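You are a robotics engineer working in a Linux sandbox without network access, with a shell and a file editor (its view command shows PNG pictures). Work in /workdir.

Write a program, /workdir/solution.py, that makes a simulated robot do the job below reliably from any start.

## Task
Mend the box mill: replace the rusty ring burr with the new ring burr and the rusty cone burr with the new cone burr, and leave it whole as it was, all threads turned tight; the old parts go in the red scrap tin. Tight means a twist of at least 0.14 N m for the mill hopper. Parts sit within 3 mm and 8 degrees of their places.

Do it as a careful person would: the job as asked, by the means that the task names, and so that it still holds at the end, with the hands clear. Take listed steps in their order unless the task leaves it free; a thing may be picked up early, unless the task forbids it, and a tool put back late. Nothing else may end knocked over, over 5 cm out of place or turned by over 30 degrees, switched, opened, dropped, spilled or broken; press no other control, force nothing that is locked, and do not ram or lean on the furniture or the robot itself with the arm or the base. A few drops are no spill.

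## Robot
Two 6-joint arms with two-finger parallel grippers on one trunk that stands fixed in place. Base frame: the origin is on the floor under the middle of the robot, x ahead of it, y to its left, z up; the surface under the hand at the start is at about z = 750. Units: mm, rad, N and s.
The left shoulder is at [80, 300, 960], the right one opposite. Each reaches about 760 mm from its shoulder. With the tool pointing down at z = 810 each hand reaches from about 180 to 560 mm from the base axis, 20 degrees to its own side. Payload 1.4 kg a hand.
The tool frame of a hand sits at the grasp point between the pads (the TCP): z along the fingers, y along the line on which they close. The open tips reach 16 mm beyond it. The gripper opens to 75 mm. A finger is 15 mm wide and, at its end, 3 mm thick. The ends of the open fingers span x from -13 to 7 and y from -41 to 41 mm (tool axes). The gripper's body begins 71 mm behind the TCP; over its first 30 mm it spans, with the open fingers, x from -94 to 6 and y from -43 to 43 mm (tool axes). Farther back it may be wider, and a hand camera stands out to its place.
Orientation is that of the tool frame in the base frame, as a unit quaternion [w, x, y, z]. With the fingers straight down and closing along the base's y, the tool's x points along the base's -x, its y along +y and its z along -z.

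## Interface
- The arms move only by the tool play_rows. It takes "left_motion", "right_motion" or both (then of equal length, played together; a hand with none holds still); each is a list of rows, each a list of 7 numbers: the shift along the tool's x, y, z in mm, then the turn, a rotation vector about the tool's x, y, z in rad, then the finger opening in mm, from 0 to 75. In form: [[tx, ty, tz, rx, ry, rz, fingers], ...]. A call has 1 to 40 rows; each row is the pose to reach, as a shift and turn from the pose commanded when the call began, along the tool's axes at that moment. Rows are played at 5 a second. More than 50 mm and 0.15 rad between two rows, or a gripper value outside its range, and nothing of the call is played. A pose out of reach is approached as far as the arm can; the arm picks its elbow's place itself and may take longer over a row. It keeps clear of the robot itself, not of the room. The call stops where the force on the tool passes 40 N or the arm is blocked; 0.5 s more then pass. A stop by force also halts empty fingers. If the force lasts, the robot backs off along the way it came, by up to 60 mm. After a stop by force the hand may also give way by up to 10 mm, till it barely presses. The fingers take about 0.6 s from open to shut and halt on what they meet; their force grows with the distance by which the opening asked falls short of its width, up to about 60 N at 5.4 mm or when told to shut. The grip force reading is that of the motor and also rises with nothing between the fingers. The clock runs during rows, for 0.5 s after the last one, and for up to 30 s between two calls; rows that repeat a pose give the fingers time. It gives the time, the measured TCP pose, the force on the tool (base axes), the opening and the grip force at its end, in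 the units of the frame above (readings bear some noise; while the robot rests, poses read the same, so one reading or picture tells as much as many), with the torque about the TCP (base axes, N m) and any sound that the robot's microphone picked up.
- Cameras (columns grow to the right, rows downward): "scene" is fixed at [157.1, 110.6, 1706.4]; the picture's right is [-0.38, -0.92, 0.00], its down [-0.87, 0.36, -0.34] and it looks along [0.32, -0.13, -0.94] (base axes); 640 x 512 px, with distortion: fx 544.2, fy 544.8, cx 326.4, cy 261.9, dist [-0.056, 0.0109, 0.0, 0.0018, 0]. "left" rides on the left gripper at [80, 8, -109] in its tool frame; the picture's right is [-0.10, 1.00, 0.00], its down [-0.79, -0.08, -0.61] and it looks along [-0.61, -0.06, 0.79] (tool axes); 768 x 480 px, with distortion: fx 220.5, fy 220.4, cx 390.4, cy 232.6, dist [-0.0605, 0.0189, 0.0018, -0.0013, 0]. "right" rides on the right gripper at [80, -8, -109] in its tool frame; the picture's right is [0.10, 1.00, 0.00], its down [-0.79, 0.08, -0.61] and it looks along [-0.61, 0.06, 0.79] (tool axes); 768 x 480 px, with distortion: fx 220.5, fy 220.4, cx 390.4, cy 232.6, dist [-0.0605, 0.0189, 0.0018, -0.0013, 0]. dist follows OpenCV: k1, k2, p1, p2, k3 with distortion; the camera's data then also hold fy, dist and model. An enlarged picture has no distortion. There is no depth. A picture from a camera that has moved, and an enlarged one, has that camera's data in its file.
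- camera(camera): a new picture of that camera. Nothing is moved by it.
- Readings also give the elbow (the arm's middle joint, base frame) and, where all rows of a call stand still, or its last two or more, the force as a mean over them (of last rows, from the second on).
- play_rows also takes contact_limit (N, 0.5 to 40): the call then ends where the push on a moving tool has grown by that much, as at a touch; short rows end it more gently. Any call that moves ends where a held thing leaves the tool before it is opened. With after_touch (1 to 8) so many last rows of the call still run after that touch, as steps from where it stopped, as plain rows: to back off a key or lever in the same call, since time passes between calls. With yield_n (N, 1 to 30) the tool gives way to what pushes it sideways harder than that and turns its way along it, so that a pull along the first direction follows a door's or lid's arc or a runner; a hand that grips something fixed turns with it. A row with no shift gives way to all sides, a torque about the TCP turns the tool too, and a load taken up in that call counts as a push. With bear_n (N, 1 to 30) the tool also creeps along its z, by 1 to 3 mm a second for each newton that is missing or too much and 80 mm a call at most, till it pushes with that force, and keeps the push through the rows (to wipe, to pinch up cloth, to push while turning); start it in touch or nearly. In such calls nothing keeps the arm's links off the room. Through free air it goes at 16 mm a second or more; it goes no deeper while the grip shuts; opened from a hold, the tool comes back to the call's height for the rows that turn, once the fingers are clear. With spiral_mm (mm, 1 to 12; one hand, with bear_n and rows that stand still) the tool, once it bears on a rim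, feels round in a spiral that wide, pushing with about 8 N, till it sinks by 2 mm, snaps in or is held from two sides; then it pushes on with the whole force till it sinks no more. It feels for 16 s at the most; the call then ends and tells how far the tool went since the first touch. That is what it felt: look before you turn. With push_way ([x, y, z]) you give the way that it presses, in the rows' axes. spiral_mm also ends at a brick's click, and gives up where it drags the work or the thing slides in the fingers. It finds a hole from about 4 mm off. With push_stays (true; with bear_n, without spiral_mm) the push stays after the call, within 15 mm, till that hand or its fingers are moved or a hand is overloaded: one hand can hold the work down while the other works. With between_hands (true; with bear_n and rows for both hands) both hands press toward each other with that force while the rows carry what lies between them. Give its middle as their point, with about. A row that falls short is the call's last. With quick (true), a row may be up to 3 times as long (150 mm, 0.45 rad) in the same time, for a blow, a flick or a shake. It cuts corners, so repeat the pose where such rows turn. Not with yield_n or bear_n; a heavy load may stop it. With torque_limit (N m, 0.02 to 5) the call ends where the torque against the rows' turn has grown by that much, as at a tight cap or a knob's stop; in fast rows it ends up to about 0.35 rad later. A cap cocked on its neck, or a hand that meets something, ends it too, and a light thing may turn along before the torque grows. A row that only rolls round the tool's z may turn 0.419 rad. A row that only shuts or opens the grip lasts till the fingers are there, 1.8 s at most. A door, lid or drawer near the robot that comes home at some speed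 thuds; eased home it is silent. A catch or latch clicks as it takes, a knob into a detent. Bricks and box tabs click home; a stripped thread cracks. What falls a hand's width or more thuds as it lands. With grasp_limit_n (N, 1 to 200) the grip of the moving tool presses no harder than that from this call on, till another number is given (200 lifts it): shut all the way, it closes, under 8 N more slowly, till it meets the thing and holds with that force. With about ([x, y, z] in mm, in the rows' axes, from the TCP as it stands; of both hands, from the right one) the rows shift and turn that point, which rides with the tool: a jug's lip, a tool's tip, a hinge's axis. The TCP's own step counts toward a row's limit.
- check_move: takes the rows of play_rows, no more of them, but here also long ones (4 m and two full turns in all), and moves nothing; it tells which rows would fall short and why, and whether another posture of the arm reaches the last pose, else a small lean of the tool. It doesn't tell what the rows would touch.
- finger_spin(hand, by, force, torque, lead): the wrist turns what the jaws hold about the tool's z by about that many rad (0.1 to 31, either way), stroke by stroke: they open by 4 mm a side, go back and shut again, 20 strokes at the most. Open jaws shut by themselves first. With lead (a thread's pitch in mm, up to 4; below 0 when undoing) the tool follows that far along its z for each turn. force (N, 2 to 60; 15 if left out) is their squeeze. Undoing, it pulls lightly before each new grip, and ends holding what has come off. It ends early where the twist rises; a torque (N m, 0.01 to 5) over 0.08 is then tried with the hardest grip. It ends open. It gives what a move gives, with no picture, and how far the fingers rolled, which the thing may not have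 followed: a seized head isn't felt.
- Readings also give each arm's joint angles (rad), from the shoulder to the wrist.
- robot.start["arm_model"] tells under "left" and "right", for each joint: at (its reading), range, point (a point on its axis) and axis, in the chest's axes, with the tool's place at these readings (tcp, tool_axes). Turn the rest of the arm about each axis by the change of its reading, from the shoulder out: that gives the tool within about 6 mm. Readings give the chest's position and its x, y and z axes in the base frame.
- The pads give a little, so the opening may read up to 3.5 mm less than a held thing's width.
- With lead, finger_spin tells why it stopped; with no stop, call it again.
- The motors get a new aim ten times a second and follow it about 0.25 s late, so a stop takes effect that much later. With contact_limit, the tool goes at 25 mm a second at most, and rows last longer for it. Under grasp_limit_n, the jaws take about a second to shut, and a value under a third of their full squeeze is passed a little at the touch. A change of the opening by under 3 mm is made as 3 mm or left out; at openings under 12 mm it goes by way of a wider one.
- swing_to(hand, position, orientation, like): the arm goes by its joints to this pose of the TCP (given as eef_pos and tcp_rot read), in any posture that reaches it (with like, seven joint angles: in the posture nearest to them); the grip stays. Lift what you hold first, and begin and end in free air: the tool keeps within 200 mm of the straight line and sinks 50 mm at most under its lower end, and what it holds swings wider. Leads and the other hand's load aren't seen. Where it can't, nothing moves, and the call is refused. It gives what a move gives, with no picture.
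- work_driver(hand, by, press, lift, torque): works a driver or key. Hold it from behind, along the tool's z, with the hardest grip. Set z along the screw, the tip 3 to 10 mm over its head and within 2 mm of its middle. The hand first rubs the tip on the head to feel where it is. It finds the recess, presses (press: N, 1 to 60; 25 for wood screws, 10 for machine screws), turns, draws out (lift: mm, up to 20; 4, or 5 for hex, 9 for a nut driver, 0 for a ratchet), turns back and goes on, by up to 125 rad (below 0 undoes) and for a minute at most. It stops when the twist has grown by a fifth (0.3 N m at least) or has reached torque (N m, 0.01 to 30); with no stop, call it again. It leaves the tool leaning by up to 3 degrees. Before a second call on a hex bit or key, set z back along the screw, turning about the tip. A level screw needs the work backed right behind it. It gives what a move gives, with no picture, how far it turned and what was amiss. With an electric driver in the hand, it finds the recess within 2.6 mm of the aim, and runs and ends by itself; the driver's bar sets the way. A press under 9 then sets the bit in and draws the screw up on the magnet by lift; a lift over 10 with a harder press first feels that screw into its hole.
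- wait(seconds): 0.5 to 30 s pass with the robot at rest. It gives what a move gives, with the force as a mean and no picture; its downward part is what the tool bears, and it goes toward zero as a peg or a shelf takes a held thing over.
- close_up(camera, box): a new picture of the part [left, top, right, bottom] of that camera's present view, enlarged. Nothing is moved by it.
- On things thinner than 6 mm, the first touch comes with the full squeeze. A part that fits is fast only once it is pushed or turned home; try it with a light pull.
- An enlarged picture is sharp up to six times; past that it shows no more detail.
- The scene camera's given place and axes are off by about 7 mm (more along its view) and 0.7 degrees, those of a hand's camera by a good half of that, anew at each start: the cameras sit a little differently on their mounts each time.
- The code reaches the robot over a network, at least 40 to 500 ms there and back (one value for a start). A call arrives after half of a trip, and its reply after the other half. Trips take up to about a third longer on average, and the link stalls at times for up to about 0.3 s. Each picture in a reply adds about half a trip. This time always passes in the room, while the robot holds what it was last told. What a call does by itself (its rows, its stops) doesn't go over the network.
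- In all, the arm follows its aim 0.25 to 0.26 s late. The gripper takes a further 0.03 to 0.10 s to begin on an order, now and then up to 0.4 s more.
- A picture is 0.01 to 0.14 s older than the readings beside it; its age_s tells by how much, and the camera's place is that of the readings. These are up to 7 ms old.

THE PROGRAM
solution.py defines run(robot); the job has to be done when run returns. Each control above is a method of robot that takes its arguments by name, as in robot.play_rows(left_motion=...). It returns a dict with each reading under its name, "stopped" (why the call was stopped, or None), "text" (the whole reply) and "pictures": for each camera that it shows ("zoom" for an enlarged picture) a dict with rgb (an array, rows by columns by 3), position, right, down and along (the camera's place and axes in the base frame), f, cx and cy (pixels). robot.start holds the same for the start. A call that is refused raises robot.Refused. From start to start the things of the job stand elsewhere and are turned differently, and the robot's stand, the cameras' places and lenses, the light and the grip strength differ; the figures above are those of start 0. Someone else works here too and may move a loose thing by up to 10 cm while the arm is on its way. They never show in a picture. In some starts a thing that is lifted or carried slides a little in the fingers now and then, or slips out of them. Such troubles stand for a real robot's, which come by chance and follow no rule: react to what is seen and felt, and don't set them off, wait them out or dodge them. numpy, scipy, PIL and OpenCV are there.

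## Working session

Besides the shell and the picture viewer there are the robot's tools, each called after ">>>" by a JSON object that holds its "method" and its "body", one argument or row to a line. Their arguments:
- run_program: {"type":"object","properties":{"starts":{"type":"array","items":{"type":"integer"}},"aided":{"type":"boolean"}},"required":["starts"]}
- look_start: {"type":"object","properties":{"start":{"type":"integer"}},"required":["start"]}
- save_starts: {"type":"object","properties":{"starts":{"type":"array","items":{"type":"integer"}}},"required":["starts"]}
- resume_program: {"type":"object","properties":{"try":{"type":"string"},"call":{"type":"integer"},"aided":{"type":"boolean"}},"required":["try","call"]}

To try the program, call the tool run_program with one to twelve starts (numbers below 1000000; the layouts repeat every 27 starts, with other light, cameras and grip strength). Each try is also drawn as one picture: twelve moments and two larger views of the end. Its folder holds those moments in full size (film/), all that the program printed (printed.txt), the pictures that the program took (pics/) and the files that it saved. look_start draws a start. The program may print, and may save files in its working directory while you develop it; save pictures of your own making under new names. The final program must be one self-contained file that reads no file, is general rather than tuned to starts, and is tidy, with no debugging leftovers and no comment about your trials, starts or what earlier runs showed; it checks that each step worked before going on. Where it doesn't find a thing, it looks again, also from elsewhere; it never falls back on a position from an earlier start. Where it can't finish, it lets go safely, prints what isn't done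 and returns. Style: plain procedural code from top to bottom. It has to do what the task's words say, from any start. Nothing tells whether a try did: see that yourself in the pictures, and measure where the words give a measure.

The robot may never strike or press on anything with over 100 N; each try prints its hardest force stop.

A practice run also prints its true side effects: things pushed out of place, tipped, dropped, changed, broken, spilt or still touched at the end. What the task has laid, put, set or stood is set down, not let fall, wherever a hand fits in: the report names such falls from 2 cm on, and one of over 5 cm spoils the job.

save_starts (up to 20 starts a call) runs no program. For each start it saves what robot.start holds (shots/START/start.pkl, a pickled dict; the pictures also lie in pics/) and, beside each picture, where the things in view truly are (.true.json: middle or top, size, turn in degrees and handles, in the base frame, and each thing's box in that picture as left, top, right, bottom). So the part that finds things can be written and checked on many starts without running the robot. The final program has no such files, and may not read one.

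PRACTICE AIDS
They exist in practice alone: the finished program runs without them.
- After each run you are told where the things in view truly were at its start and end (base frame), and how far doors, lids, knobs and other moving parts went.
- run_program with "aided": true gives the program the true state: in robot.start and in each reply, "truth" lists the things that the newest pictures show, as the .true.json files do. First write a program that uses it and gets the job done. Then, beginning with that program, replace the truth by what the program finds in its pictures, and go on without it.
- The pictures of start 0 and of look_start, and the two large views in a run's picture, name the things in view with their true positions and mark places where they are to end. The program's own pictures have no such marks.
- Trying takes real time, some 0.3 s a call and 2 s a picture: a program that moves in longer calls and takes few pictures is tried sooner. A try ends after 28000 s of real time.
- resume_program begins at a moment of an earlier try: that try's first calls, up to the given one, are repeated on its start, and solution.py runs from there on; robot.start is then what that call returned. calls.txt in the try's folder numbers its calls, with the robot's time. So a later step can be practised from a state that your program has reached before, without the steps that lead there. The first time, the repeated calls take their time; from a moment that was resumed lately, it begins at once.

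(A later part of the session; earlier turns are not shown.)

```bash
cd /workdir && wc -l src/*.py && cat src/a_head.py src/b_arm.py
```

```text
  136 src/a_head.py
  146 src/b_arm.py
  181 src/c_edges.py
  165 src/d_fit.py
   66 src/e_state.py
  136 src/f_room.py
  287 src/g_see.py
  166 src/h_plan.py
  260 src/i_work.py
  132 src/j_run.py
 1675 total
"""Mend the box mill: take it apart, change both burrs and build it up again.

Things are found by drawing models of their edges onto the hand cameras' pictures.
Units are mm, rad and N.  A pose is a pair (rotation matrix, position).
"""
import cv2
import numpy as np
from scipy.spatial.transform import Rotation

X, Y, Z = np.eye(3)
DEG = np.pi / 180
IDENTITY = (np.eye(3), np.zeros(3))
TABLE = 750.0
SIDE = {'left': 1, 'right': -1}
S = {}  # the robot, its newest readings and all that has been measured


class Trouble(Exception):
    """A step did not work out."""


# ---------------------------------------------------------------- geometry

def unit(v):
    return v / (np.linalg.norm(v, axis=-1, keepdims=True) + 1e-12)


def norm(v):
    return float(np.linalg.norm(v))


def rot(v):
    return cv2.Rodrigues(np.asarray(v, float))[0]


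def rotvec(R):
    return Rotation.from_matrix(R).as_rotvec()


def wrap(angle, period=2 * np.pi):
    return (angle + period / 2) % period - period / 2


def heading(v):
    return float(np.arctan2(v[1], v[0]))


def level(angle):
    return np.array([np.cos(angle), np.sin(angle), 0.0])


def between(a, b):
    """The shortest rotation that takes direction a to direction b."""
    axis = np.cross(a, b)
    return rot(unit(axis) * np.arctan2(norm(axis), a @ b))


def lean(pose):
    return float(np.arccos(np.clip(pose[0][2, 2], -1, 1)))


def chain(a, b):
    return a[0] @ b[0], a[0] @ b[1] + a[1]


def inverse(a):
    return a[0].T, -a[0].T @ a[1]


def apply(a, points):
    return np.asarray(points, float) @ a[0].T + a[1]


def shifted(a, v):
    return a[0], a[1] + v


def turned(a, R, pivot):
    return R @ a[0], pivot + R @ (a[1] - pivot)


def gap(a, b):
    """Shift and rotation vector that lead from pose a to pose b."""
    return np.r_[b[1] - a[1], rotvec(b[0] @ a[0].T)]


def nudged(a, step):
    return rot(step[3:]) @ a[0], a[1] + step[:3]


def line(a, b, mm=25.0, rad=0.1):
    step = gap(a, b)
    n = int(max(1, np.ceil(norm(step[:3]) / mm), np.ceil(norm(step[3:]) / rad)))
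    return [nudged(a, step * i / n) for i in range(1, n + 1)]


# ---------------------------------------------------------------- convex solids

def block(xs, ys, zs):
    return np.array([[xs[i], ys[j], z] for z in zs for i, j in ((0, 0), (1, 0), (1, 1), (0, 1))], float)


def drum(r0, z0, r1, z1, x=0.0):
    return np.array([1.02 * r * level(k * 30 * DEG) + [x, 0, z] for r, z in ((r0, z0), (r1, z1)) for k in range(12)])


def faces(lumps):
    """Fourteen planes for each lump; a lump's corners go round its bottom, then round its top."""
    solids = []
    for corners in lumps:
        low, high = np.split(corners, 2)
        normals = unit(np.cross(np.roll(low, -1, axis=0) - low, high - low))
        normals *= np.sign(((low - corners.mean(0)) * normals).sum(1))[:, None]
        planes = np.vstack([np.c_[normals, -(normals * low).sum(1)], [*-Z, low[0, 2]], [*Z, -high[0, 2]]])
        solids.append(np.resize(planes, (14, 4)))
    return np.array(solids)


def placed(solids, pose, margin=0.0):
    normals = solids[..., :3] @ pose[0].T
    return np.dstack([normals, solids[..., 3] - normals @ pose[1] - margin])


def distances(solids, points):
    """How far each point is from each solid, at least; below zero it is inside."""
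    return (solids[..., :3] @ points.T + solids[..., 3:]).max(1)


def hidden(points, eye, solids):
    """Which points the solids hide from the eye."""
    start = solids[..., :3] @ points.T + solids[..., 3:]
    rate = (solids[..., :3] @ eye + solids[..., 3])[..., None] - start + 1e-9
    t = -start / rate
    return (np.where(rate < 0, t, 0).max(1) < np.where(rate > 0, t, 1).min(1).clip(max=1)).any(0)


# ---------------------------------------------------------------- the arms

DOWN = np.diag([-1.0, 1.0, -1.0])
WRIST = np.array([44.0, 0.0, 166.3])
SHOULDER = {hand: np.array([60.0, 300 * side, 960]) for hand, side in SIDE.items()}
LIMITS = np.array([[-2.58, -1.53, 0.45, -1.535, 0.04, -2.058], [2.58, 2.05, 3.05, 1.535, 3.10, 2.058]])


def linkage(hand, q):
    """The places of shoulder, elbow, forearm's end and wrist, and the axes there."""
    R = rot(-SIDE[hand] * q[0] * Z)
    points = [SHOULDER[hand] + 20 * R[:, 0]]
    for angle, link in ((q[1], (0, 0, 264)), (q[2] - np.pi / 2, (245, 0, 60)), (q[3] - np.pi / 2, (0, 0, -74))):
        R = R @ rot(angle * Y)
        points.append(points[-1] + R @ link)
    return points, R


def forward(hand, q):
    points, R = linkage(hand, q)
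    R = R @ rot(SIDE[hand] * (q[4] - np.pi / 2) * X) @ rot(SIDE[hand] * q[5] * Z) @ DOWN
    return R, points[-1] + R @ WRIST


def joints_for(hand, pose):
    """The joint readings at which the tool truly has this pose, or these poses; NaN out of reach."""
    x, y, z = np.moveaxis(pose[1] - pose[0] @ WRIST - SHOULDER[hand], -1, 0)
    M, swing = np.moveaxis(pose[0] @ DOWN, (-2, -1), (0, 1)), np.arctan2(y, x)
    aside = [np.cos(swing) * M[1, k] - np.sin(swing) * M[0, k] for k in range(3)]
    pitch = np.arctan2(np.cos(swing) * M[0, 2] + np.sin(swing) * M[1, 2], M[2, 2])
    out, up, fore = np.hypot(x, y) - 20 + 74 * np.sin(pitch), z + 74 * np.cos(pitch), np.hypot(245, 60)
    c = (out ** 2 + up ** 2 - 264 ** 2 - fore ** 2) / (2 * 264 * fore)
    bend = np.arccos(np.where(abs(c) < 1, c, np.nan))
    shoulder = np.arctan2(out, up) - np.arctan2(fore * np.sin(bend), 264 + fore * c)
    elbow, side = bend + np.arctan2(60, 245), SIDE[hand]
    q = [-side * swing, shoulder, elbow, pitch - shoulder - elbow + np.pi,
         np.pi / 2 - side * np.arcsin(np.clip(aside[2], -1, 1)), side * np.arctan2(aside[0], aside[1])]
    return np.stack(q, axis=-1) - S['offsets'][hand]


def slack(q):
    """How far the tightest joint is from its end."""
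    return np.nan_to_num(np.minimum(q - LIMITS[0], LIMITS[1] - q).min(-1), nan=-1)


def strain(hand, pose):
    """How awkwardly the arm stands in this pose, or these poses; infinite if it can't get there."""
    q = joints_for(hand, pose)
    tilt = np.arccos(np.clip(-pose[0][..., 2, 2], -1, 1))
    cost = (0.1 / np.maximum(slack(q), 0.06)) ** 2 + 0.15 * q[..., 5] ** 2 + (tilt - 0.15) ** 2
    return np.where(slack(q) > 0.06, cost, np.inf)


def bearing(hand, point):
    return heading(point - SHOULDER[hand])


def span(hand, points):
    return np.linalg.norm((points - SHOULDER[hand])[..., :2], axis=-1)


def pointing(yaw, tilt):
    """Fingers down, the camera behind them as seen along yaw, then tilted forward by tilt."""
    return rot(yaw * Z) @ rot(-tilt * Y) @ DOWN


def reading(hand, name):
    return np.array(S['now'][hand + '_' + name], float)


def joints(hand):
    return np.delete(reading(hand, 'joint angles'), 2)


def opening(hand):
    return float(reading(hand, 'grip_width'))


def tool(hand):
    """Where the tool truly is, as far as its joints' offsets are known."""
    q = joints(hand)
    return shifted(forward(hand, q + S['offsets'][hand]), reading(hand, 'eef_pos') - forward(hand, q)[1])


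def act(control, **arguments):
    try:
        reply = getattr(S['robot'], control)(**arguments)
    except S['robot'].Refused as refusal:
        raise Trouble('the robot refused a move (%s)' % refusal)
    if 'left_eef_pos' in reply:
        S['now'] = reply
    S['heard'] += str(reply.get('heard') or '')
    return reply


def play(hand, moves, **options):
    """Play these shifts and turns, and keep track of what the hand holds."""
    reply = act('play_rows', **{hand + '_motion': [[*map(float, move), S['fingers'][hand]] for move in moves]}, **options)
    if hand in S['held']:
        name, grip = S['held'][hand]
        S['poses'][name] = chain(tool(hand), grip)
        if opening(hand) < model(name)['width'] - 4:
            del S['held'][hand]
            S['unsure'].add(name)
            raise Trouble('the %s slipped from the fingers' % name)
    if reply['stopped'] and not options:
        raise Trouble('the %s arm was stopped (%s)' % (hand, reply['stopped']))
    return reply


def follow(hand, poses, **options):
    """Lead the tool through these poses; gives the reply of the last call."""
    for first in range(0, len(poses), 22):
        path = [joints_for(hand, pose) for pose in [tool(hand)] + poses[first:first + 22]]
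        if np.isnan(path).any():
            raise Trouble('a pose is out of reach')
        here = inverse(forward(hand, path[0]))
        reply = play(hand, [gap(IDENTITY, chain(here, forward(hand, q))) for q in path[1:]], **options)
        if reply['stopped']:
            break
    return reply


def glide(hand, pose, mm=25.0):
    follow(hand, line(tool(hand), pose, mm))


def settle(hand, pose, within=0.7):
    """The joints stick a little: ask again for most of what is missing."""
    for _ in range(3):
        miss = gap(tool(hand), pose)
        if norm(miss[:3] * [1, 1, 0.4]) < within and norm(miss[3:]) < DEG:
            break
        glide(hand, nudged(tool(hand), 0.8 * miss))


def set_fingers(hand, width, **options):
    S['fingers'][hand] = float(width)
    play(hand, np.zeros((2, 6)), **options)


def press(hand, force, rows, **options):
    """Bear straight down with this force."""
    return play(hand, np.zeros((rows, 6)), bear_n=force, push_way=(-tool(hand)[0][2]).tolist(), **options)
```

```bash
cd /workdir && cat src/c_edges.py src/d_fit.py
```

```text
# ---------------------------------------------------------------- edge models

def segment(a, b, n):
    """Points along a straight edge, each with its tangent."""
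    a, b = np.array(a, float), np.array(b, float)
    return np.c_[a + np.outer((np.arange(n) + 0.5) / n, b - a), np.tile(unit(b - a), (n, 1))]


def circle(r, z, n, x=0.0):
    a = 2 * np.pi * (np.arange(n) + 0.5) / n
    return np.c_[x + r * np.cos(a), r * np.sin(a), np.full(n, z), -np.sin(a), np.cos(a), np.zeros(n)]


def flanks(r0, z0, r1, z1, n, eye, x=0.0):
    """The two outlines of an upright cylinder or cone."""
    foot = x * X
    ratio = (r0 + (r1 - r0) * (eye[2] - z0) / (z1 - z0)) / (norm((eye - foot)[:2]) + 1e-9)
    if abs(ratio) > 0.97:
        return np.zeros((0, 6))
    ways = [level(heading(eye - foot) + s * np.arccos(ratio)) for s in (1, -1)]
    return np.vstack([segment(foot + r0 * u + z0 * Z, foot + r1 * u + z1 * Z, n) for u in ways])


def fillet(r, z, radius, n, eye, x=0.0):
    """The outline of a cylinder's rounded top edge."""
    edge = circle(r - radius, z - radius, n, x)
    across = unit(np.cross(edge[:, 3:], eye - edge[:, :3]))
    across *= np.sign((across[:, :2] * (edge[:, :2] - [x, 0])).sum(1))[:, None]
    edge[:, :3] += radius * across
    return edge[across[:, 2] > 0]


def slab(length, width, low, high, radius, corner, eye):
    """The outline of a flat box with rounded edges."""
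    edges = []
    for k in range(4):
        u, v = level(k * np.pi / 2), level((k + 1) * np.pi / 2)
        out, along = (width / 2, length / 2) if k % 2 else (length / 2, width / 2)
        near = eye @ u > out
        core = (out - radius) * u + (low + radius if near else high - radius) * Z
        edge = segment(core - (along - corner) * v, core + (along - corner) * v, 24)
        across = unit(np.cross(v, core - eye))
        edge[:, :3] += radius * across * np.sign(across @ (u - Z if near else u + Z))
        edges.append(edge)
    return np.vstack(edges)


def facing(edge, eye):
    """That side of a circle round the z axis which faces the eye."""
    return edge[((eye[:2] - edge[:, :2]) * edge[:, :2]).sum(1) > 0]


def through(edge, eye, r, z):
    """The points that the eye sees through a round hole at height z."""
    crossing = edge[:, :3] + (eye - edge[:, :3]) * ((z - edge[:, 2]) / (eye[2] - edge[:, 2]))[:, None]
    return edge[np.hypot(crossing[:, 0], crossing[:, 1]) < r - 0.5]


def in_sight(edges, eye, solids):
    edges = np.vstack(edges)
    return edges[~hidden(edges[:, :3], eye, solids)]


# ---------------------------------------------------------------- the things' shapes

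def ring_edges(eye):
    top, mouth, foot, throat = circle(20.75, 20, 60), circle(16.55, 20, 60), circle(20.75, 1.2, 30), circle(13.6, 0, 30)
    sides = flanks(20.75, 3, 20.75, 18, 5, eye)
    if eye[2] > 22:
        return np.vstack([top, mouth, facing(foot, eye), through(throat, eye, 16.55, 20), sides])
    if eye[2] < -2:
        return np.vstack([facing(top, eye), circle(19.6, 0, 60), circle(14.2, 0, 60), sides])
    return np.vstack([facing(top, eye), facing(foot, eye), sides])


def cone_edges(eye):
    top, foot = circle(7.85, 34, 40), circle(11.6, 0, 20)
    sides = [flanks(7.85, 20, 7.85, 33, 6, eye), flanks(12, 1, 8.7, 16, 6, eye)]
    if eye[2] > 36:
        return np.vstack([top, circle(3.33, 34, 20), facing(foot, eye), *sides])
    if eye[2] < -2:
        return np.vstack([facing(top, eye), circle(11.6, 0, 40), circle(3.33, 0, 20), *sides])
    return np.vstack([facing(top, eye), facing(foot, eye), *sides])


def hopper_edges(eye):
    top, foot, sides = circle(29, 50, 60), circle(29, 0, 40), flanks(29, 3, 29, 47, 12, eye)
    if eye[2] > 52:
        return np.vstack([top, circle(25.8, 50, 60), circle(7.9, 50, 30), circle(3.6, 50, 16), facing(foot, eye), sides])
    if eye[2] < -2:  # the hub counts even where the wall hides it, or an upright hopper would fit as well
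        return np.vstack([facing(top, eye), circle(29, 0, 60), circle(25.8, 0, 60), circle(7.9, 42, 22), sides])
    return np.vstack([facing(top, eye), facing(foot, eye), sides])


CRANK_CORE = faces([drum(8.8, 1, 8.8, 17), block((0, 74), (-4.3, 4.3), (0.8, 3)), drum(9.3, 8, 9.3, 26, 67)])
MILL_CORE = faces([block((-49.3, 49.3), (-49.3, 49.3), (76.5, 78.2)), block((-46, 46), (-46, 46), (8, 74)),
                   drum(2.5, 86, 2.5, 149), drum(27.9, 85, 27.9, 134.7)])


def crank_edges(eye):
    foot = circle(9.9, 0, 24)
    edges = [fillet(9.9, 19.6, 2.4, 40, eye), flanks(9.9, 4, 9.9, 17, 10, eye), foot if eye[2] < 0 else facing(foot, eye),
             fillet(10.85, 29.9, 5.1, 30, eye, 67), flanks(10.85, 13, 10.85, 24, 8, eye, 67)]
    for y in (4.85, -4.85):
        z = 0.4 if (eye[1] / y > 1) == (eye[2] > 2) else 3.4
        edges.append(segment([13, y, z], [57, y, z], 24))
    return in_sight(edges, eye, CRANK_CORE)


def mill_edges(eye):
    """The box; with the hopper while that is screwed down, else with the seat and spindle unless a lost part may hide them."""
    edges = [slab(102.1, 102.1, 75.05, 79.65, 1.5, 4, eye), slab(108, 108, 2.95, 13.05, 1.5, 7, eye)]
    if S['thread'] == 0:
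        edges += [circle(29, 135, 60), circle(25.76, 135, 60), flanks(29, 88, 29, 132, 12, eye)]
        return in_sight(edges, eye, MILL_CORE)
    if S['unsure'] <= set(BIG):
        edges += [circle(25.3, 93.3, 60), circle(21.05, 93.3, 60), flanks(2.97, 105, 2.97, 149, 14, eye), circle(1.8, 151.4, 8)]
    parts = [placed(model(name)['solids'], in_mill(S['poses'][name]), -0.7) for name in riders('mill')]
    return in_sight(edges, eye, np.vstack([MILL_CORE[:3], *parts]))


def tin_edges(eye):
    return slab(150, 120, 0, 28, 2.5, 16, eye)


def board_edges(eye):
    return slab(140, 90, 0, 16, 2.5, 5, eye)


def finger_edges(width):
    pieces = (((3.5, 0, 15.9), (-6.4, 0, 15.9), 12), ((-8.7, 0, 14), (-37.4, 0, -28), 24),
              ((6.6, 2.25, 14), (6.45, 5.9, -6), 20), ((6.4, 7.1, -12), (6.8, 18.4, -40), 20))
    return np.vstack([segment([x0, s * (width / 2 + y0), z0], [x1, s * (width / 2 + y1), z1], n)
                      for s in (1, -1) for (x0, y0, z0), (x1, y1, z1), n in pieces])


def hand_solids(width):
    """The gripper's body and the fingers in the tool frame, a little oversize."""
    lumps = [block((-95, 8), (-75, 75), (-160, -68))]
    for s in (1, -1):
        slices = [block((back, 7.8), (s * (width / 2 - 0.6), s * (width / 2 + out)), [z])
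                  for z, back, out in ((-71, -68, 33), (-9, -26, 7.8), (17, -8.5, 3))]
        lumps += [np.vstack(slices[:2]), np.vstack(slices[1:])]
    return faces(lumps)


def thing(edges, lumps, middle, **figures):
    return dict(edges=edges, solids=faces(lumps), corners=np.vstack(lumps), middle=np.array(middle, float), **figures)


# size: half the width of a close-up; sure: the least share of its edges that a picture must bear out.
# Big things: top is the half length, half width and height of what they carry parts on; period their symmetry.
# Parts: home and mouth are the heights in the mill where the foot ends and where it has to find its way in;
# width and gape the jaws' opening with and round the part; holds the points of its axis that may be gripped
# (height, and depth beyond the TCP); tilts the ways in which it comes to rest.
MODELS = {
    'mill': thing(mill_edges, [block((-55, 55), (-55, 55), (0, 80)), drum(25.3, 80, 25.3, 93.3), drum(3, 93, 3, 151.4)],
                  (0, 0, 70), size=85, sure=0.58, top=(51, 51, 80), period=90),
    'tin': thing(tin_edges, [block((-75, 75), (-60, 60), (0, 4))]
                 + [block((s * 69, s * 75), (-60, 60), (0, 28)) for s in (1, -1)]
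                 + [block((-75, 75), (s * 54, s * 60), (0, 28)) for s in (1, -1)],
                 (0, 0, 14), size=90, sure=0.68, top=(69, 54, 4), period=180),
    'board': thing(board_edges, [block((-70, 70), (-45, 45), (0, 16))],
                   (0, 0, 8), size=85, sure=0.6, top=(70, 45, 16), period=180),
    'ring': thing(ring_edges, [drum(20.75, 0, 20.75, 20)], (0, 0, 10), size=26, sure=0.45,
                  home=85, mouth=93.3, width=40.2, gape=62, holds=((17.5, 10), (13, 10)), tilts=(0, 90, 180)),
    'cone': thing(cone_edges, [drum(11.6, 0, 8.5, 18), drum(7.85, 18, 7.85, 34)], (0, 0, 17), size=22, sure=0.38,
                  home=85, mouth=151.4, width=13.6, gape=36, holds=((30, 10), (27, 14.5)), tilts=(0, 96.3, 180)),
    'hopper': thing(hopper_edges, [drum(29, 0, 29, 50)], (0, 0, 25), size=42, sure=0.5,
                    home=89, mouth=111, width=55.8, gape=75, holds=((29, 10),), tilts=(0, 90, 180)),
    'crank': thing(crank_edges, [drum(9.9, 0, 9.9, 20), block((20, 75), (-5, 5), (0, 4)), drum(11, 4, 11, 30, 67)],
                   (30, 0, 10), size=50, sure=0.55,
                   home=141, mouth=151.4, width=18.3, gape=40, holds=((11.5, 10), (15.5, 10)), tilts=(0, 90))}
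BIG = ('mill', 'tin', 'board')
THREAD, PITCH = 4 * np.pi, 2.0  # the hopper's thread: its length as an angle, and its rise in one turn


def model(name):
    return MODELS[name.split()[-1]]


# ---------------------------------------------------------------- fitting models to pictures

def contrast(rgb):
    """Brightness and warmth, evened out for the light; colour counts most, since glints have none."""
    img = cv2.GaussianBlur(rgb.astype(np.float32), (0, 0), 0.8)
    light = cv2.GaussianBlur(img.mean(2), (0, 0), 6)[..., None]
    return np.dstack([0.6 * img.mean(2), 1.5 * (img[..., 0] - img[..., 2])]) * (110 / (light + 30))


def as_picture(data):
    """A picture with its camera's pose (columns right, down, along) and a copy for finding edges."""
    axes = np.array([data['right'], data['down'], data['along']], float).T
    pic = {key: data[key] for key in ('rgb', 'f', 'cx', 'cy')}
    pic.update(pose=(Rotation.from_matrix(axes).as_matrix(), np.array(data['position'], float)),
               fy=data.get('fy', data['f']), dist=data.get('dist'), img=contrast(data['rgb']))
    return pic


def project(pic, points):
    c = apply(inverse(pic['pose']), np.atleast_2d(points))
    x, y = (c[:, :2] / c[:, 2:].clip(min=1)).T
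    if pic['dist'] is not None:
        k1, k2, p1, p2, k3 = pic['dist']
        r2 = (x * x + y * y).clip(max=6)
        g = 1 + k1 * r2 + k2 * r2 ** 2 + k3 * r2 ** 3
        x, y = x * g + 2 * p1 * x * y + p2 * (r2 + 2 * x * x), y * g + p1 * (r2 + 2 * y * y) + 2 * p2 * x * y
    return np.c_[pic['cx'] + pic['f'] * x, pic['cy'] + pic['fy'] * y]


def px_per_mm(pic, point):
    return pic['f'] / max(30.0, (point - pic['pose'][1]) @ pic['pose'][0][:, 2])


def seen(pic, points):
    """Which points lie within the picture and aren't hidden."""
    uv = project(pic, points)
    ok = ((uv > 4) & (uv < np.array(pic['rgb'].shape[1::-1]) - 5)).all(1)
    return ok & ~hidden(points, pic['pose'][1], pic['blockers'])


def outline(pic, shape, pose):
    """The model's visible edge points, their pixels and the normals there."""
    edges = shape(apply(inverse(pose), pic['pose'][1]))
    edges = edges[seen(pic, apply(pose, edges[:, :3]))]
    points = apply(pose, edges[:, :3])
    uv = project(pic, points)
    along = unit(project(pic, points + 0.1 * edges[:, 3:] @ pose[0].T) - uv)
    return points, uv, np.c_[-along[:, 1], along[:, 0]]


def in_view(pic, shape, pose):
    """The share of a model's edges that this picture is able to show."""
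    return seen(pic, apply(pose, shape(apply(inverse(pose), pic['pose'][1]))[:, :3])).mean()


def sample(img, uv):
    uv = uv.astype(np.float32)
    return cv2.remap(img, uv[..., 0], uv[..., 1], cv2.INTER_LINEAR, borderMode=cv2.BORDER_REPLICATE)


def nearest_edges(pic, uv, normals, width, window):
    """For each point, the way along its normal to the likeliest edge, and how clear that edge is."""
    reach = int(max(2.5 * width, window)) + 3
    steps = np.arange(-reach, reach + 1.0)
    rays = uv[:, None] + normals[:, None] * steps[:, None]
    along = np.c_[-normals[:, 1], normals[:, 0]][:, None]
    profile = sum(sample(pic['img'], rays + k * along) for k in (-4, -2, 0, 2, 4)) / 5
    slope = np.linalg.norm(profile[:, 2:] - profile[:, :-2], axis=2) / 2
    left, mid, right = slope[:, :-2], slope[:, 1:-1], slope[:, 2:]
    peaks = ((mid > left) & (mid >= right)) * mid
    k = (peaks * np.exp(-0.5 * (steps[2:-2] / width) ** 2)).argmax(1)
    i = np.arange(len(k))
    a, b, c = left[i, k], mid[i, k], right[i, k]
    way = steps[2:-2][k] + (0.5 * (a - c) / np.minimum(a - 2 * b + c, -1e-6)).clip(-0.5, 0.5)
    return way, np.sqrt(peaks[i, k] / (mid.max(1) + 1e-3)) * b ** 2 / (b ** 2 + 9)


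def stiffness(shift, turn, axes=np.eye(3)):
    """Inverse covariance of a pose with these spreads: mm along the base's axes, degrees about the given ones."""
    out = np.zeros((6, 6))
    out[:3, :3] = np.eye(3) / np.square(shift)
    out[3:, 3:] = axes / np.square(np.array(turn) * DEG) @ axes.T
    return out


def fit(pics, shape, guess, spreads, widths):
    """Draw the model onto the pictures' edges, looking ever less widely for them.
    Gives the share of the model's visible edges that the pictures bear out, and the pose."""
    pose, prior = guess, stiffness(*spreads, guess[0])
    for width in widths:
        found = []
        for pic in pics:
            points, uv, normals = outline(pic, shape, pose)
            if len(points) < 5:
                continue
            scale = px_per_mm(pic, points.mean(0))
            spread = max(1.3, width * scale)
            push = np.array([((project(pic, points + 0.01 * e) - uv) * normals).sum(1) for e in (X, Y, Z)]).T * 100
            way, weight = nearest_edges(pic, uv, normals, spread, 2.5 * scale)
            found.append((np.c_[push, np.cross(points - pose[1], push)] / spread, way / spread, weight))
        if not found:
            return 0.0, guess
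        rows, ways, weights = map(np.concatenate, zip(*found))
        step, pull = np.zeros(6), prior @ gap(pose, guess)
        for _ in range(5):
            miss = 2.5 * (ways - rows @ step)
            trusted = rows.T * weights / (1 + miss ** 2)
            step = np.linalg.solve(trusted @ rows + prior, trusted @ ways + pull)
        pose = nudged(pose, step)
    return float((weights / (1 + (miss / 2) ** 4)).sum() / max(len(miss), 30)), pose


def edge_maps(img, scale, border):
    """For twelve directions, how much each pixel of the shrunken picture looks like such an edge."""
    small = cv2.resize(img, None, fx=scale, fy=scale, interpolation=cv2.INTER_AREA)
    gx, gy = cv2.Sobel(small, -1, 1, 0) / 8, cv2.Sobel(small, -1, 0, 1) / 8
    full = np.sqrt((gx ** 2 + gy ** 2).sum(2))
    maps = []
    for k in range(12):
        part = np.linalg.norm(gx * np.cos(k * 15 * DEG) + gy * np.sin(k * 15 * DEG), axis=2)
        score = (part / (full + 1e-3)) ** 6 * full / (full + 6)
        maps.append(np.pad(cv2.GaussianBlur(score.astype(np.float32), (0, 0), 0.7), border))
    return maps


def seek(pics, shape, poses, reach, grain, plane=np.eye(3)):
    """Slide each pose by up to reach along the plane's first two axes; gives (score, pose), the best first."""
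    middle = np.mean([pose[1] for pose in poses], axis=0)
    steps = np.linspace(-reach, reach, 2 * int(reach / grain) + 3)
    shifts = np.dstack(np.meshgrid(steps, steps)).reshape(-1, 2) @ plane[:, :2].T
    votes, counts = np.zeros((len(poses), len(shifts))), np.zeros(len(poses))
    for pic in pics:
        scale = min(1.0, 1 / (grain * px_per_mm(pic, middle)))
        r = int(1.5 * reach * px_per_mm(pic, middle) * scale) + 2
        maps = edge_maps(pic['img'], scale, r + 1)
        for i, pose in enumerate(poses):
            points, uv, normals = outline(pic, shape, pose)
            if len(points) < 5:
                continue
            total = np.zeros((2 * r + 1, 2 * r + 1), np.float32)
            kinds = np.rint(np.arctan2(normals[:, 1], normals[:, 0]) / (15 * DEG)).astype(int) % 12
            for (u, v), k in zip(np.rint((uv + 0.5) * scale + 0.5).astype(int), kinds):
                total += maps[k][v:v + 2 * r + 1, u:u + 2 * r + 1]
            moved = (project(pic, points.mean(0) + shifts) - project(pic, points.mean(0))) * scale
            votes[i] += sample(total, moved[None] + r)[0] * (abs(moved).max(1) <= r)
            counts[i] += len(points)
    scores = votes.max(1) / counts.clip(min=max(30, 0.5 * counts.max()))
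    return [(scores[i], shifted(poses[i], shifts[votes[i].argmax()])) for i in np.argsort(-scores)]


def best(results):
    return max(results, key=lambda result: result[0])


def preferring(results):
    """The first of these (score, pose), unless another is clearly better."""
    return best(results) if best(results)[0] > results[0][0] + 0.05 else results[0]


def match(pic, shape, guesses, reach, grain, spreads, plane=np.eye(3)):
    """The best fit among the guesses, each slid by up to reach: score and pose."""
    widths = grain * np.array([2, 2, 1.4, 1, 0.7, 0.4, 0.3, 0.3])
    return best(fit([pic], shape, pose, spreads, widths) for _, pose in seek([pic], shape, guesses, reach, grain, plane)[:3])
```

```bash
cd /workdir && cat src/e_state.py src/f_room.py
```

```text
# ---------------------------------------------------------------- where things are

def middle(name, pose=None):
    return apply(pose or S['poses'][name], model(name)['middle'])


def holder(name):
    return next((hand for hand, (held, _) in S['held'].items() if held == name), None)


def outside(name, point):
    """How far the point is beyond the top of a big thing, seen from above."""
    return (abs(apply(inverse(S['poses'][name]), point)[:2]) - model(name)['top'][:2]).max()


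def riders(name):
    """The parts that lie on or in this thing."""
    if name not in BIG or name not in S['poses']:
        return []
    return [part for part, pose in S['poses'].items()
            if part not in BIG and not holder(part) and outside(name, pose[1]) < 0]


def in_mill(pose):
    return chain(inverse(S['poses']['mill']), pose)


def on_spindle(pose):
    foot = in_mill(pose)[1]
    return norm(foot[:2]) < 30 and 80 < foot[2] < 155


def note(name, pose):
    """Take down where a thing has been seen; what lies on it or in it has gone along."""
    if name in BIG and name in S['poses']:
        old = S['poses'][name]
        turn = heading(pose[0][:, 0]) - heading(old[0][:, 0])
        pose = pose[0] @ rot((wrap(turn, model(name)['period'] * DEG) - turn) * Z), pose[1]
        for part in riders(name):
            S['poses'][part] = chain(pose, chain(inverse(old), S['poses'][part]))
    S['poses'][name] = pose
    S['unsure'].discard(name)


def solids_about(skip=(), margin=0.0):
    """The solids of all things at rest whose places are known."""
    return [placed(model(name)['solids'], pose, margin) for name, pose in S['poses'].items()
            if name not in skip and not holder(name) and (name in BIG or name not in S['unsure'])]


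def levelled(pose):
    return rot(heading(pose[0][:, 0]) * Z), pose[1] * [1, 1, 0] + TABLE * Z


def resting(name, R, point):
    """The part turned by R, with its middle over the point and its lowest corner at that height."""
    return R, point - R @ model(name)['middle'] * [1, 1, 0] - (model(name)['corners'] @ R[2]).min() * Z


def either_way_up(name, pose):
    """The pose; and its opposite, for the parts that look much the same upside down but don't fit that way."""
    if name in ('new ring', 'hopper') and not on_spindle(pose):
        return [pose, turned(pose, rot(np.pi * pose[0][:, 0]), middle(name, pose))]
    return [pose]


# ---------------------------------------------------------------- keeping clear

BODY = faces([block((-200, 178), (-478, 478), (815, 858))]
             + [drum(50, 850, 50, 1100) + [60, 300 * side, 0] for side in SIDE.values()])
TABLE_TOP = faces([block((-2000, 2000), (-2000, 2000), (0, TABLE))])
HOVER = 40  # the hand waits this far over its goal while it looks
ALOFT = 167  # with its foot at this height over the mill's, a part clears the spindle


def hand_balls(width):
    """The hand as balls (x, y, z, radius) in the tool frame; all but the fingertips have a margin."""
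    balls = [(x, y, z, 17) for x in (-84, -57, -31, -4) for y in (-32, -11, 11, 32) for z in (-82, -94)]
    balls += [(-44, 0, -125, 36), (-44, 0, -160, 36), (10, 0, -135, 12), (35, 0, -130, 12), (60, 0, -125, 12), (88, 0, -119, 27)]
    for z, back, thick in ((14.5, -7.5, 3), (12.5, -9.7, 3), (9, -12, 3.6), (4, -15.5, 4.6), (-2, -19.6, 6), (-10, -25, 8),
                           (-20, -32, 12), (-33, -43, 18), (-48, -62, 24), (-62, -88, 28)):
        front = 5.5 if z > 14 else 7
        for x in np.linspace(back + thick / 2, front - thick / 2, 5):
            balls += [(x, s * (width + thick) / 2, z, thick / 2) for s in (1, -1)]
    return np.array(balls, float)


def load_balls(name, grip):
    points = apply(grip, np.vstack([model(name)['corners'], np.zeros(3)]))
    return np.c_[points, np.zeros(len(points))]


def arm_balls(hand, pose, balls):
    """The balls of the hand in this pose, with those of forearm and wrist, in the base frame."""
    (_, elbow, fore, wrist), R = linkage(hand, joints_for(hand, pose))
    arm = np.vstack([np.linspace(elbow, fore, 6), wrist, wrist + 55 * R[:, 0]])
    return np.vstack([np.c_[apply(pose, balls[:, :3]), balls[:, 3]], np.c_[arm, np.full(len(arm), 44)]])


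def fence(points, margin, slope=0.0):
    """A solid round these points, wider by the margin, and by the slope with height."""
    ways = np.array([level(k * np.pi / 7) for k in range(14)])
    return np.c_[ways - slope * Z, slope * TABLE - margin - (ways @ np.transpose(points)).max(1)][None]


def obstacles(hand, skip=()):
    """The solids that this arm must keep out of; the first is the known room, which it must keep in."""
    other, = set(SIDE) - {hand}
    known = [S['poses'][name][1] for name in (*BIG, *skip) if name in S['poses']]
    known += [shoulder + 160 * level(swing) for shoulder in SHOULDER.values() for swing in (-0.7, 0, 0.7, np.pi)]
    idle = arm_balls(other, parked(other) if other == S['busy'] else tool(other), hand_balls(75))
    extent = np.c_[(idle[:, :3] - idle[:, 3:]).min(0), (idle[:, :3] + idle[:, 3:]).max(0)]
    return np.vstack([fence(known, 140, 0.3), TABLE_TOP, BODY, faces([block(*extent)]), *solids_about(skip)])


def clearances(hand, pose, balls, solids):
    balls = arm_balls(hand, pose, balls)
    away = distances(solids, balls[:, :3])
    away[0] *= -1
    return (away - balls[:, 3]).min(1)


def crowding(hand, pose, balls, solids):
    """How near the arm comes to things in this pose: zero in the open, infinite at a touch."""
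    room = clearances(hand, pose, balls, solids)
    return (4 / room - 0.08).clip(min=0).sum() if room.min() > 1 else np.inf


def raised(hand, pose, height):
    """The pose lifted toward this height, and drawn in or out as far as the arm needs for that."""
    outward = level(bearing(hand, pose[1]))
    steps = np.array([up * Z + out * outward for up in np.linspace(0, max(height - pose[1][2], 0), 8)
                      for out in range(-250, 110, 10)])
    cost = abs(steps @ outward) - 3 * steps[:, 2] + 10 * strain(hand, shifted(pose, steps)).clip(max=100)
    return shifted(pose, steps[cost.argmin()])


def route(hand, start, goal, height):
    """Up, across by the joints and down; a corner is given twice, or the arm would cut it."""
    first, last = raised(hand, start, height), raised(hand, goal, height)
    a, b = (joints_for(hand, pose) + S['offsets'][hand] for pose in (first, last))
    fine = [forward(hand, q) for q in np.linspace(a, b, 21)]
    steps = np.array([gap(*pair) for pair in zip(fine, fine[1:])]) / np.repeat([40, 0.13], 3)
    n = int(20 * np.linalg.norm(steps.reshape(-1, 3), axis=1).max()) + 1
    return line(start, first, 30) + [forward(hand, q) for q in np.linspace(a, b, n + 1)] + line(last, goal, 30)


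def lookout(hand, swing=0.0, tilt=0.35):
    return pointing(swing, tilt), SHOULDER[hand] + 40 * Z + 290 * level(swing)


def parked(hand):
    return lookout(hand, 0.5 * SIDE[hand])


def travel(hand, goal):
    """Take the tool to the goal by the lowest way that keeps clear; the other arm first gets out of the way."""
    if S['busy'] != hand:
        travel(S['busy'], parked(S['busy']))
        S['busy'] = hand
    start, solids = tool(hand), obstacles(hand)
    if norm(gap(start, goal) / np.repeat([5, 0.03], 3)) < 1:
        return
    if np.isnan([joints_for(hand, start), joints_for(hand, goal)]).any():
        raise Trouble('a pose is out of reach')
    balls = np.vstack([hand_balls(opening(hand)), hand_balls(max(S['fingers'][hand], opening(hand)))]
                      + [load_balls(*S['held'][hand]) for _ in S['held'].keys() & {hand}])
    ends = np.minimum(*(clearances(hand, pose, balls, solids) for pose in (start, goal)))
    for margin in (30, 14, 6, 1):
        for rise in range(0, 260, 25):
            poses = route(hand, start, goal, max(start[1][2], goal[1][2]) + rise)
            fine = (pose for a, b in zip([start] + poses, poses) for pose in line(a, b, 15, 0.07))
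            if all(slack(joints_for(hand, pose)) > 0
                   and (clearances(hand, pose, balls, solids) > np.minimum(ends - 2, margin)).all() for pose in fine):
                dbg('travel', hand, goal[1], 'rise', rise, 'margin', margin, 'rows', len(poses))
                follow(hand, poses)
                return
    raise Trouble('the %s arm finds no clear way' % hand)


def look_at(hand, point, away, yaw=0.0, tilt=0.2):
    """Go where the camera has a free view of the point: the fingers aim at it, as near to this attitude as may be."""
    ahead, solids = bearing(hand, point), obstacles(hand)
    balls = np.vstack([hand_balls(75)] + [load_balls(*S['held'][hand]) for _ in S['held'].keys() & {hand}])
    screens = [placed(BODY, IDENTITY, -12)] + [s for s in solids_about() if distances(s, point[None]).min() > 20]
    views = []
    for tip in np.arange(-50, 55, 5) * DEG:
        for turn in (0, -0.4, 0.4, -0.8, 0.8, -1.3, 1.3):
            R = rot(-tip * level(ahead + np.pi / 2)) @ pointing(ahead + yaw + turn, tilt)
            for more in (0, 30, 60, 100):
                pose = R, point - (away + more) * R[:, 2]
                views.append((6 * tip ** 2 + 2 * turn ** 2 + more / 60 + strain(hand, pose), pose))
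    for cost, pose in sorted(views, key=lambda view: view[0]):
        if cost < np.inf and clearances(hand, pose, balls, solids).min() > 20:
            if not hidden(point[None], chain(pose, S['mount'][hand])[1], np.vstack(screens))[0]:
                if hand not in S['held']:
                    S['fingers'][hand] = 75.0
                travel(hand, pose)
                return
    raise Trouble('the %s hand has no view of a place' % hand)
```

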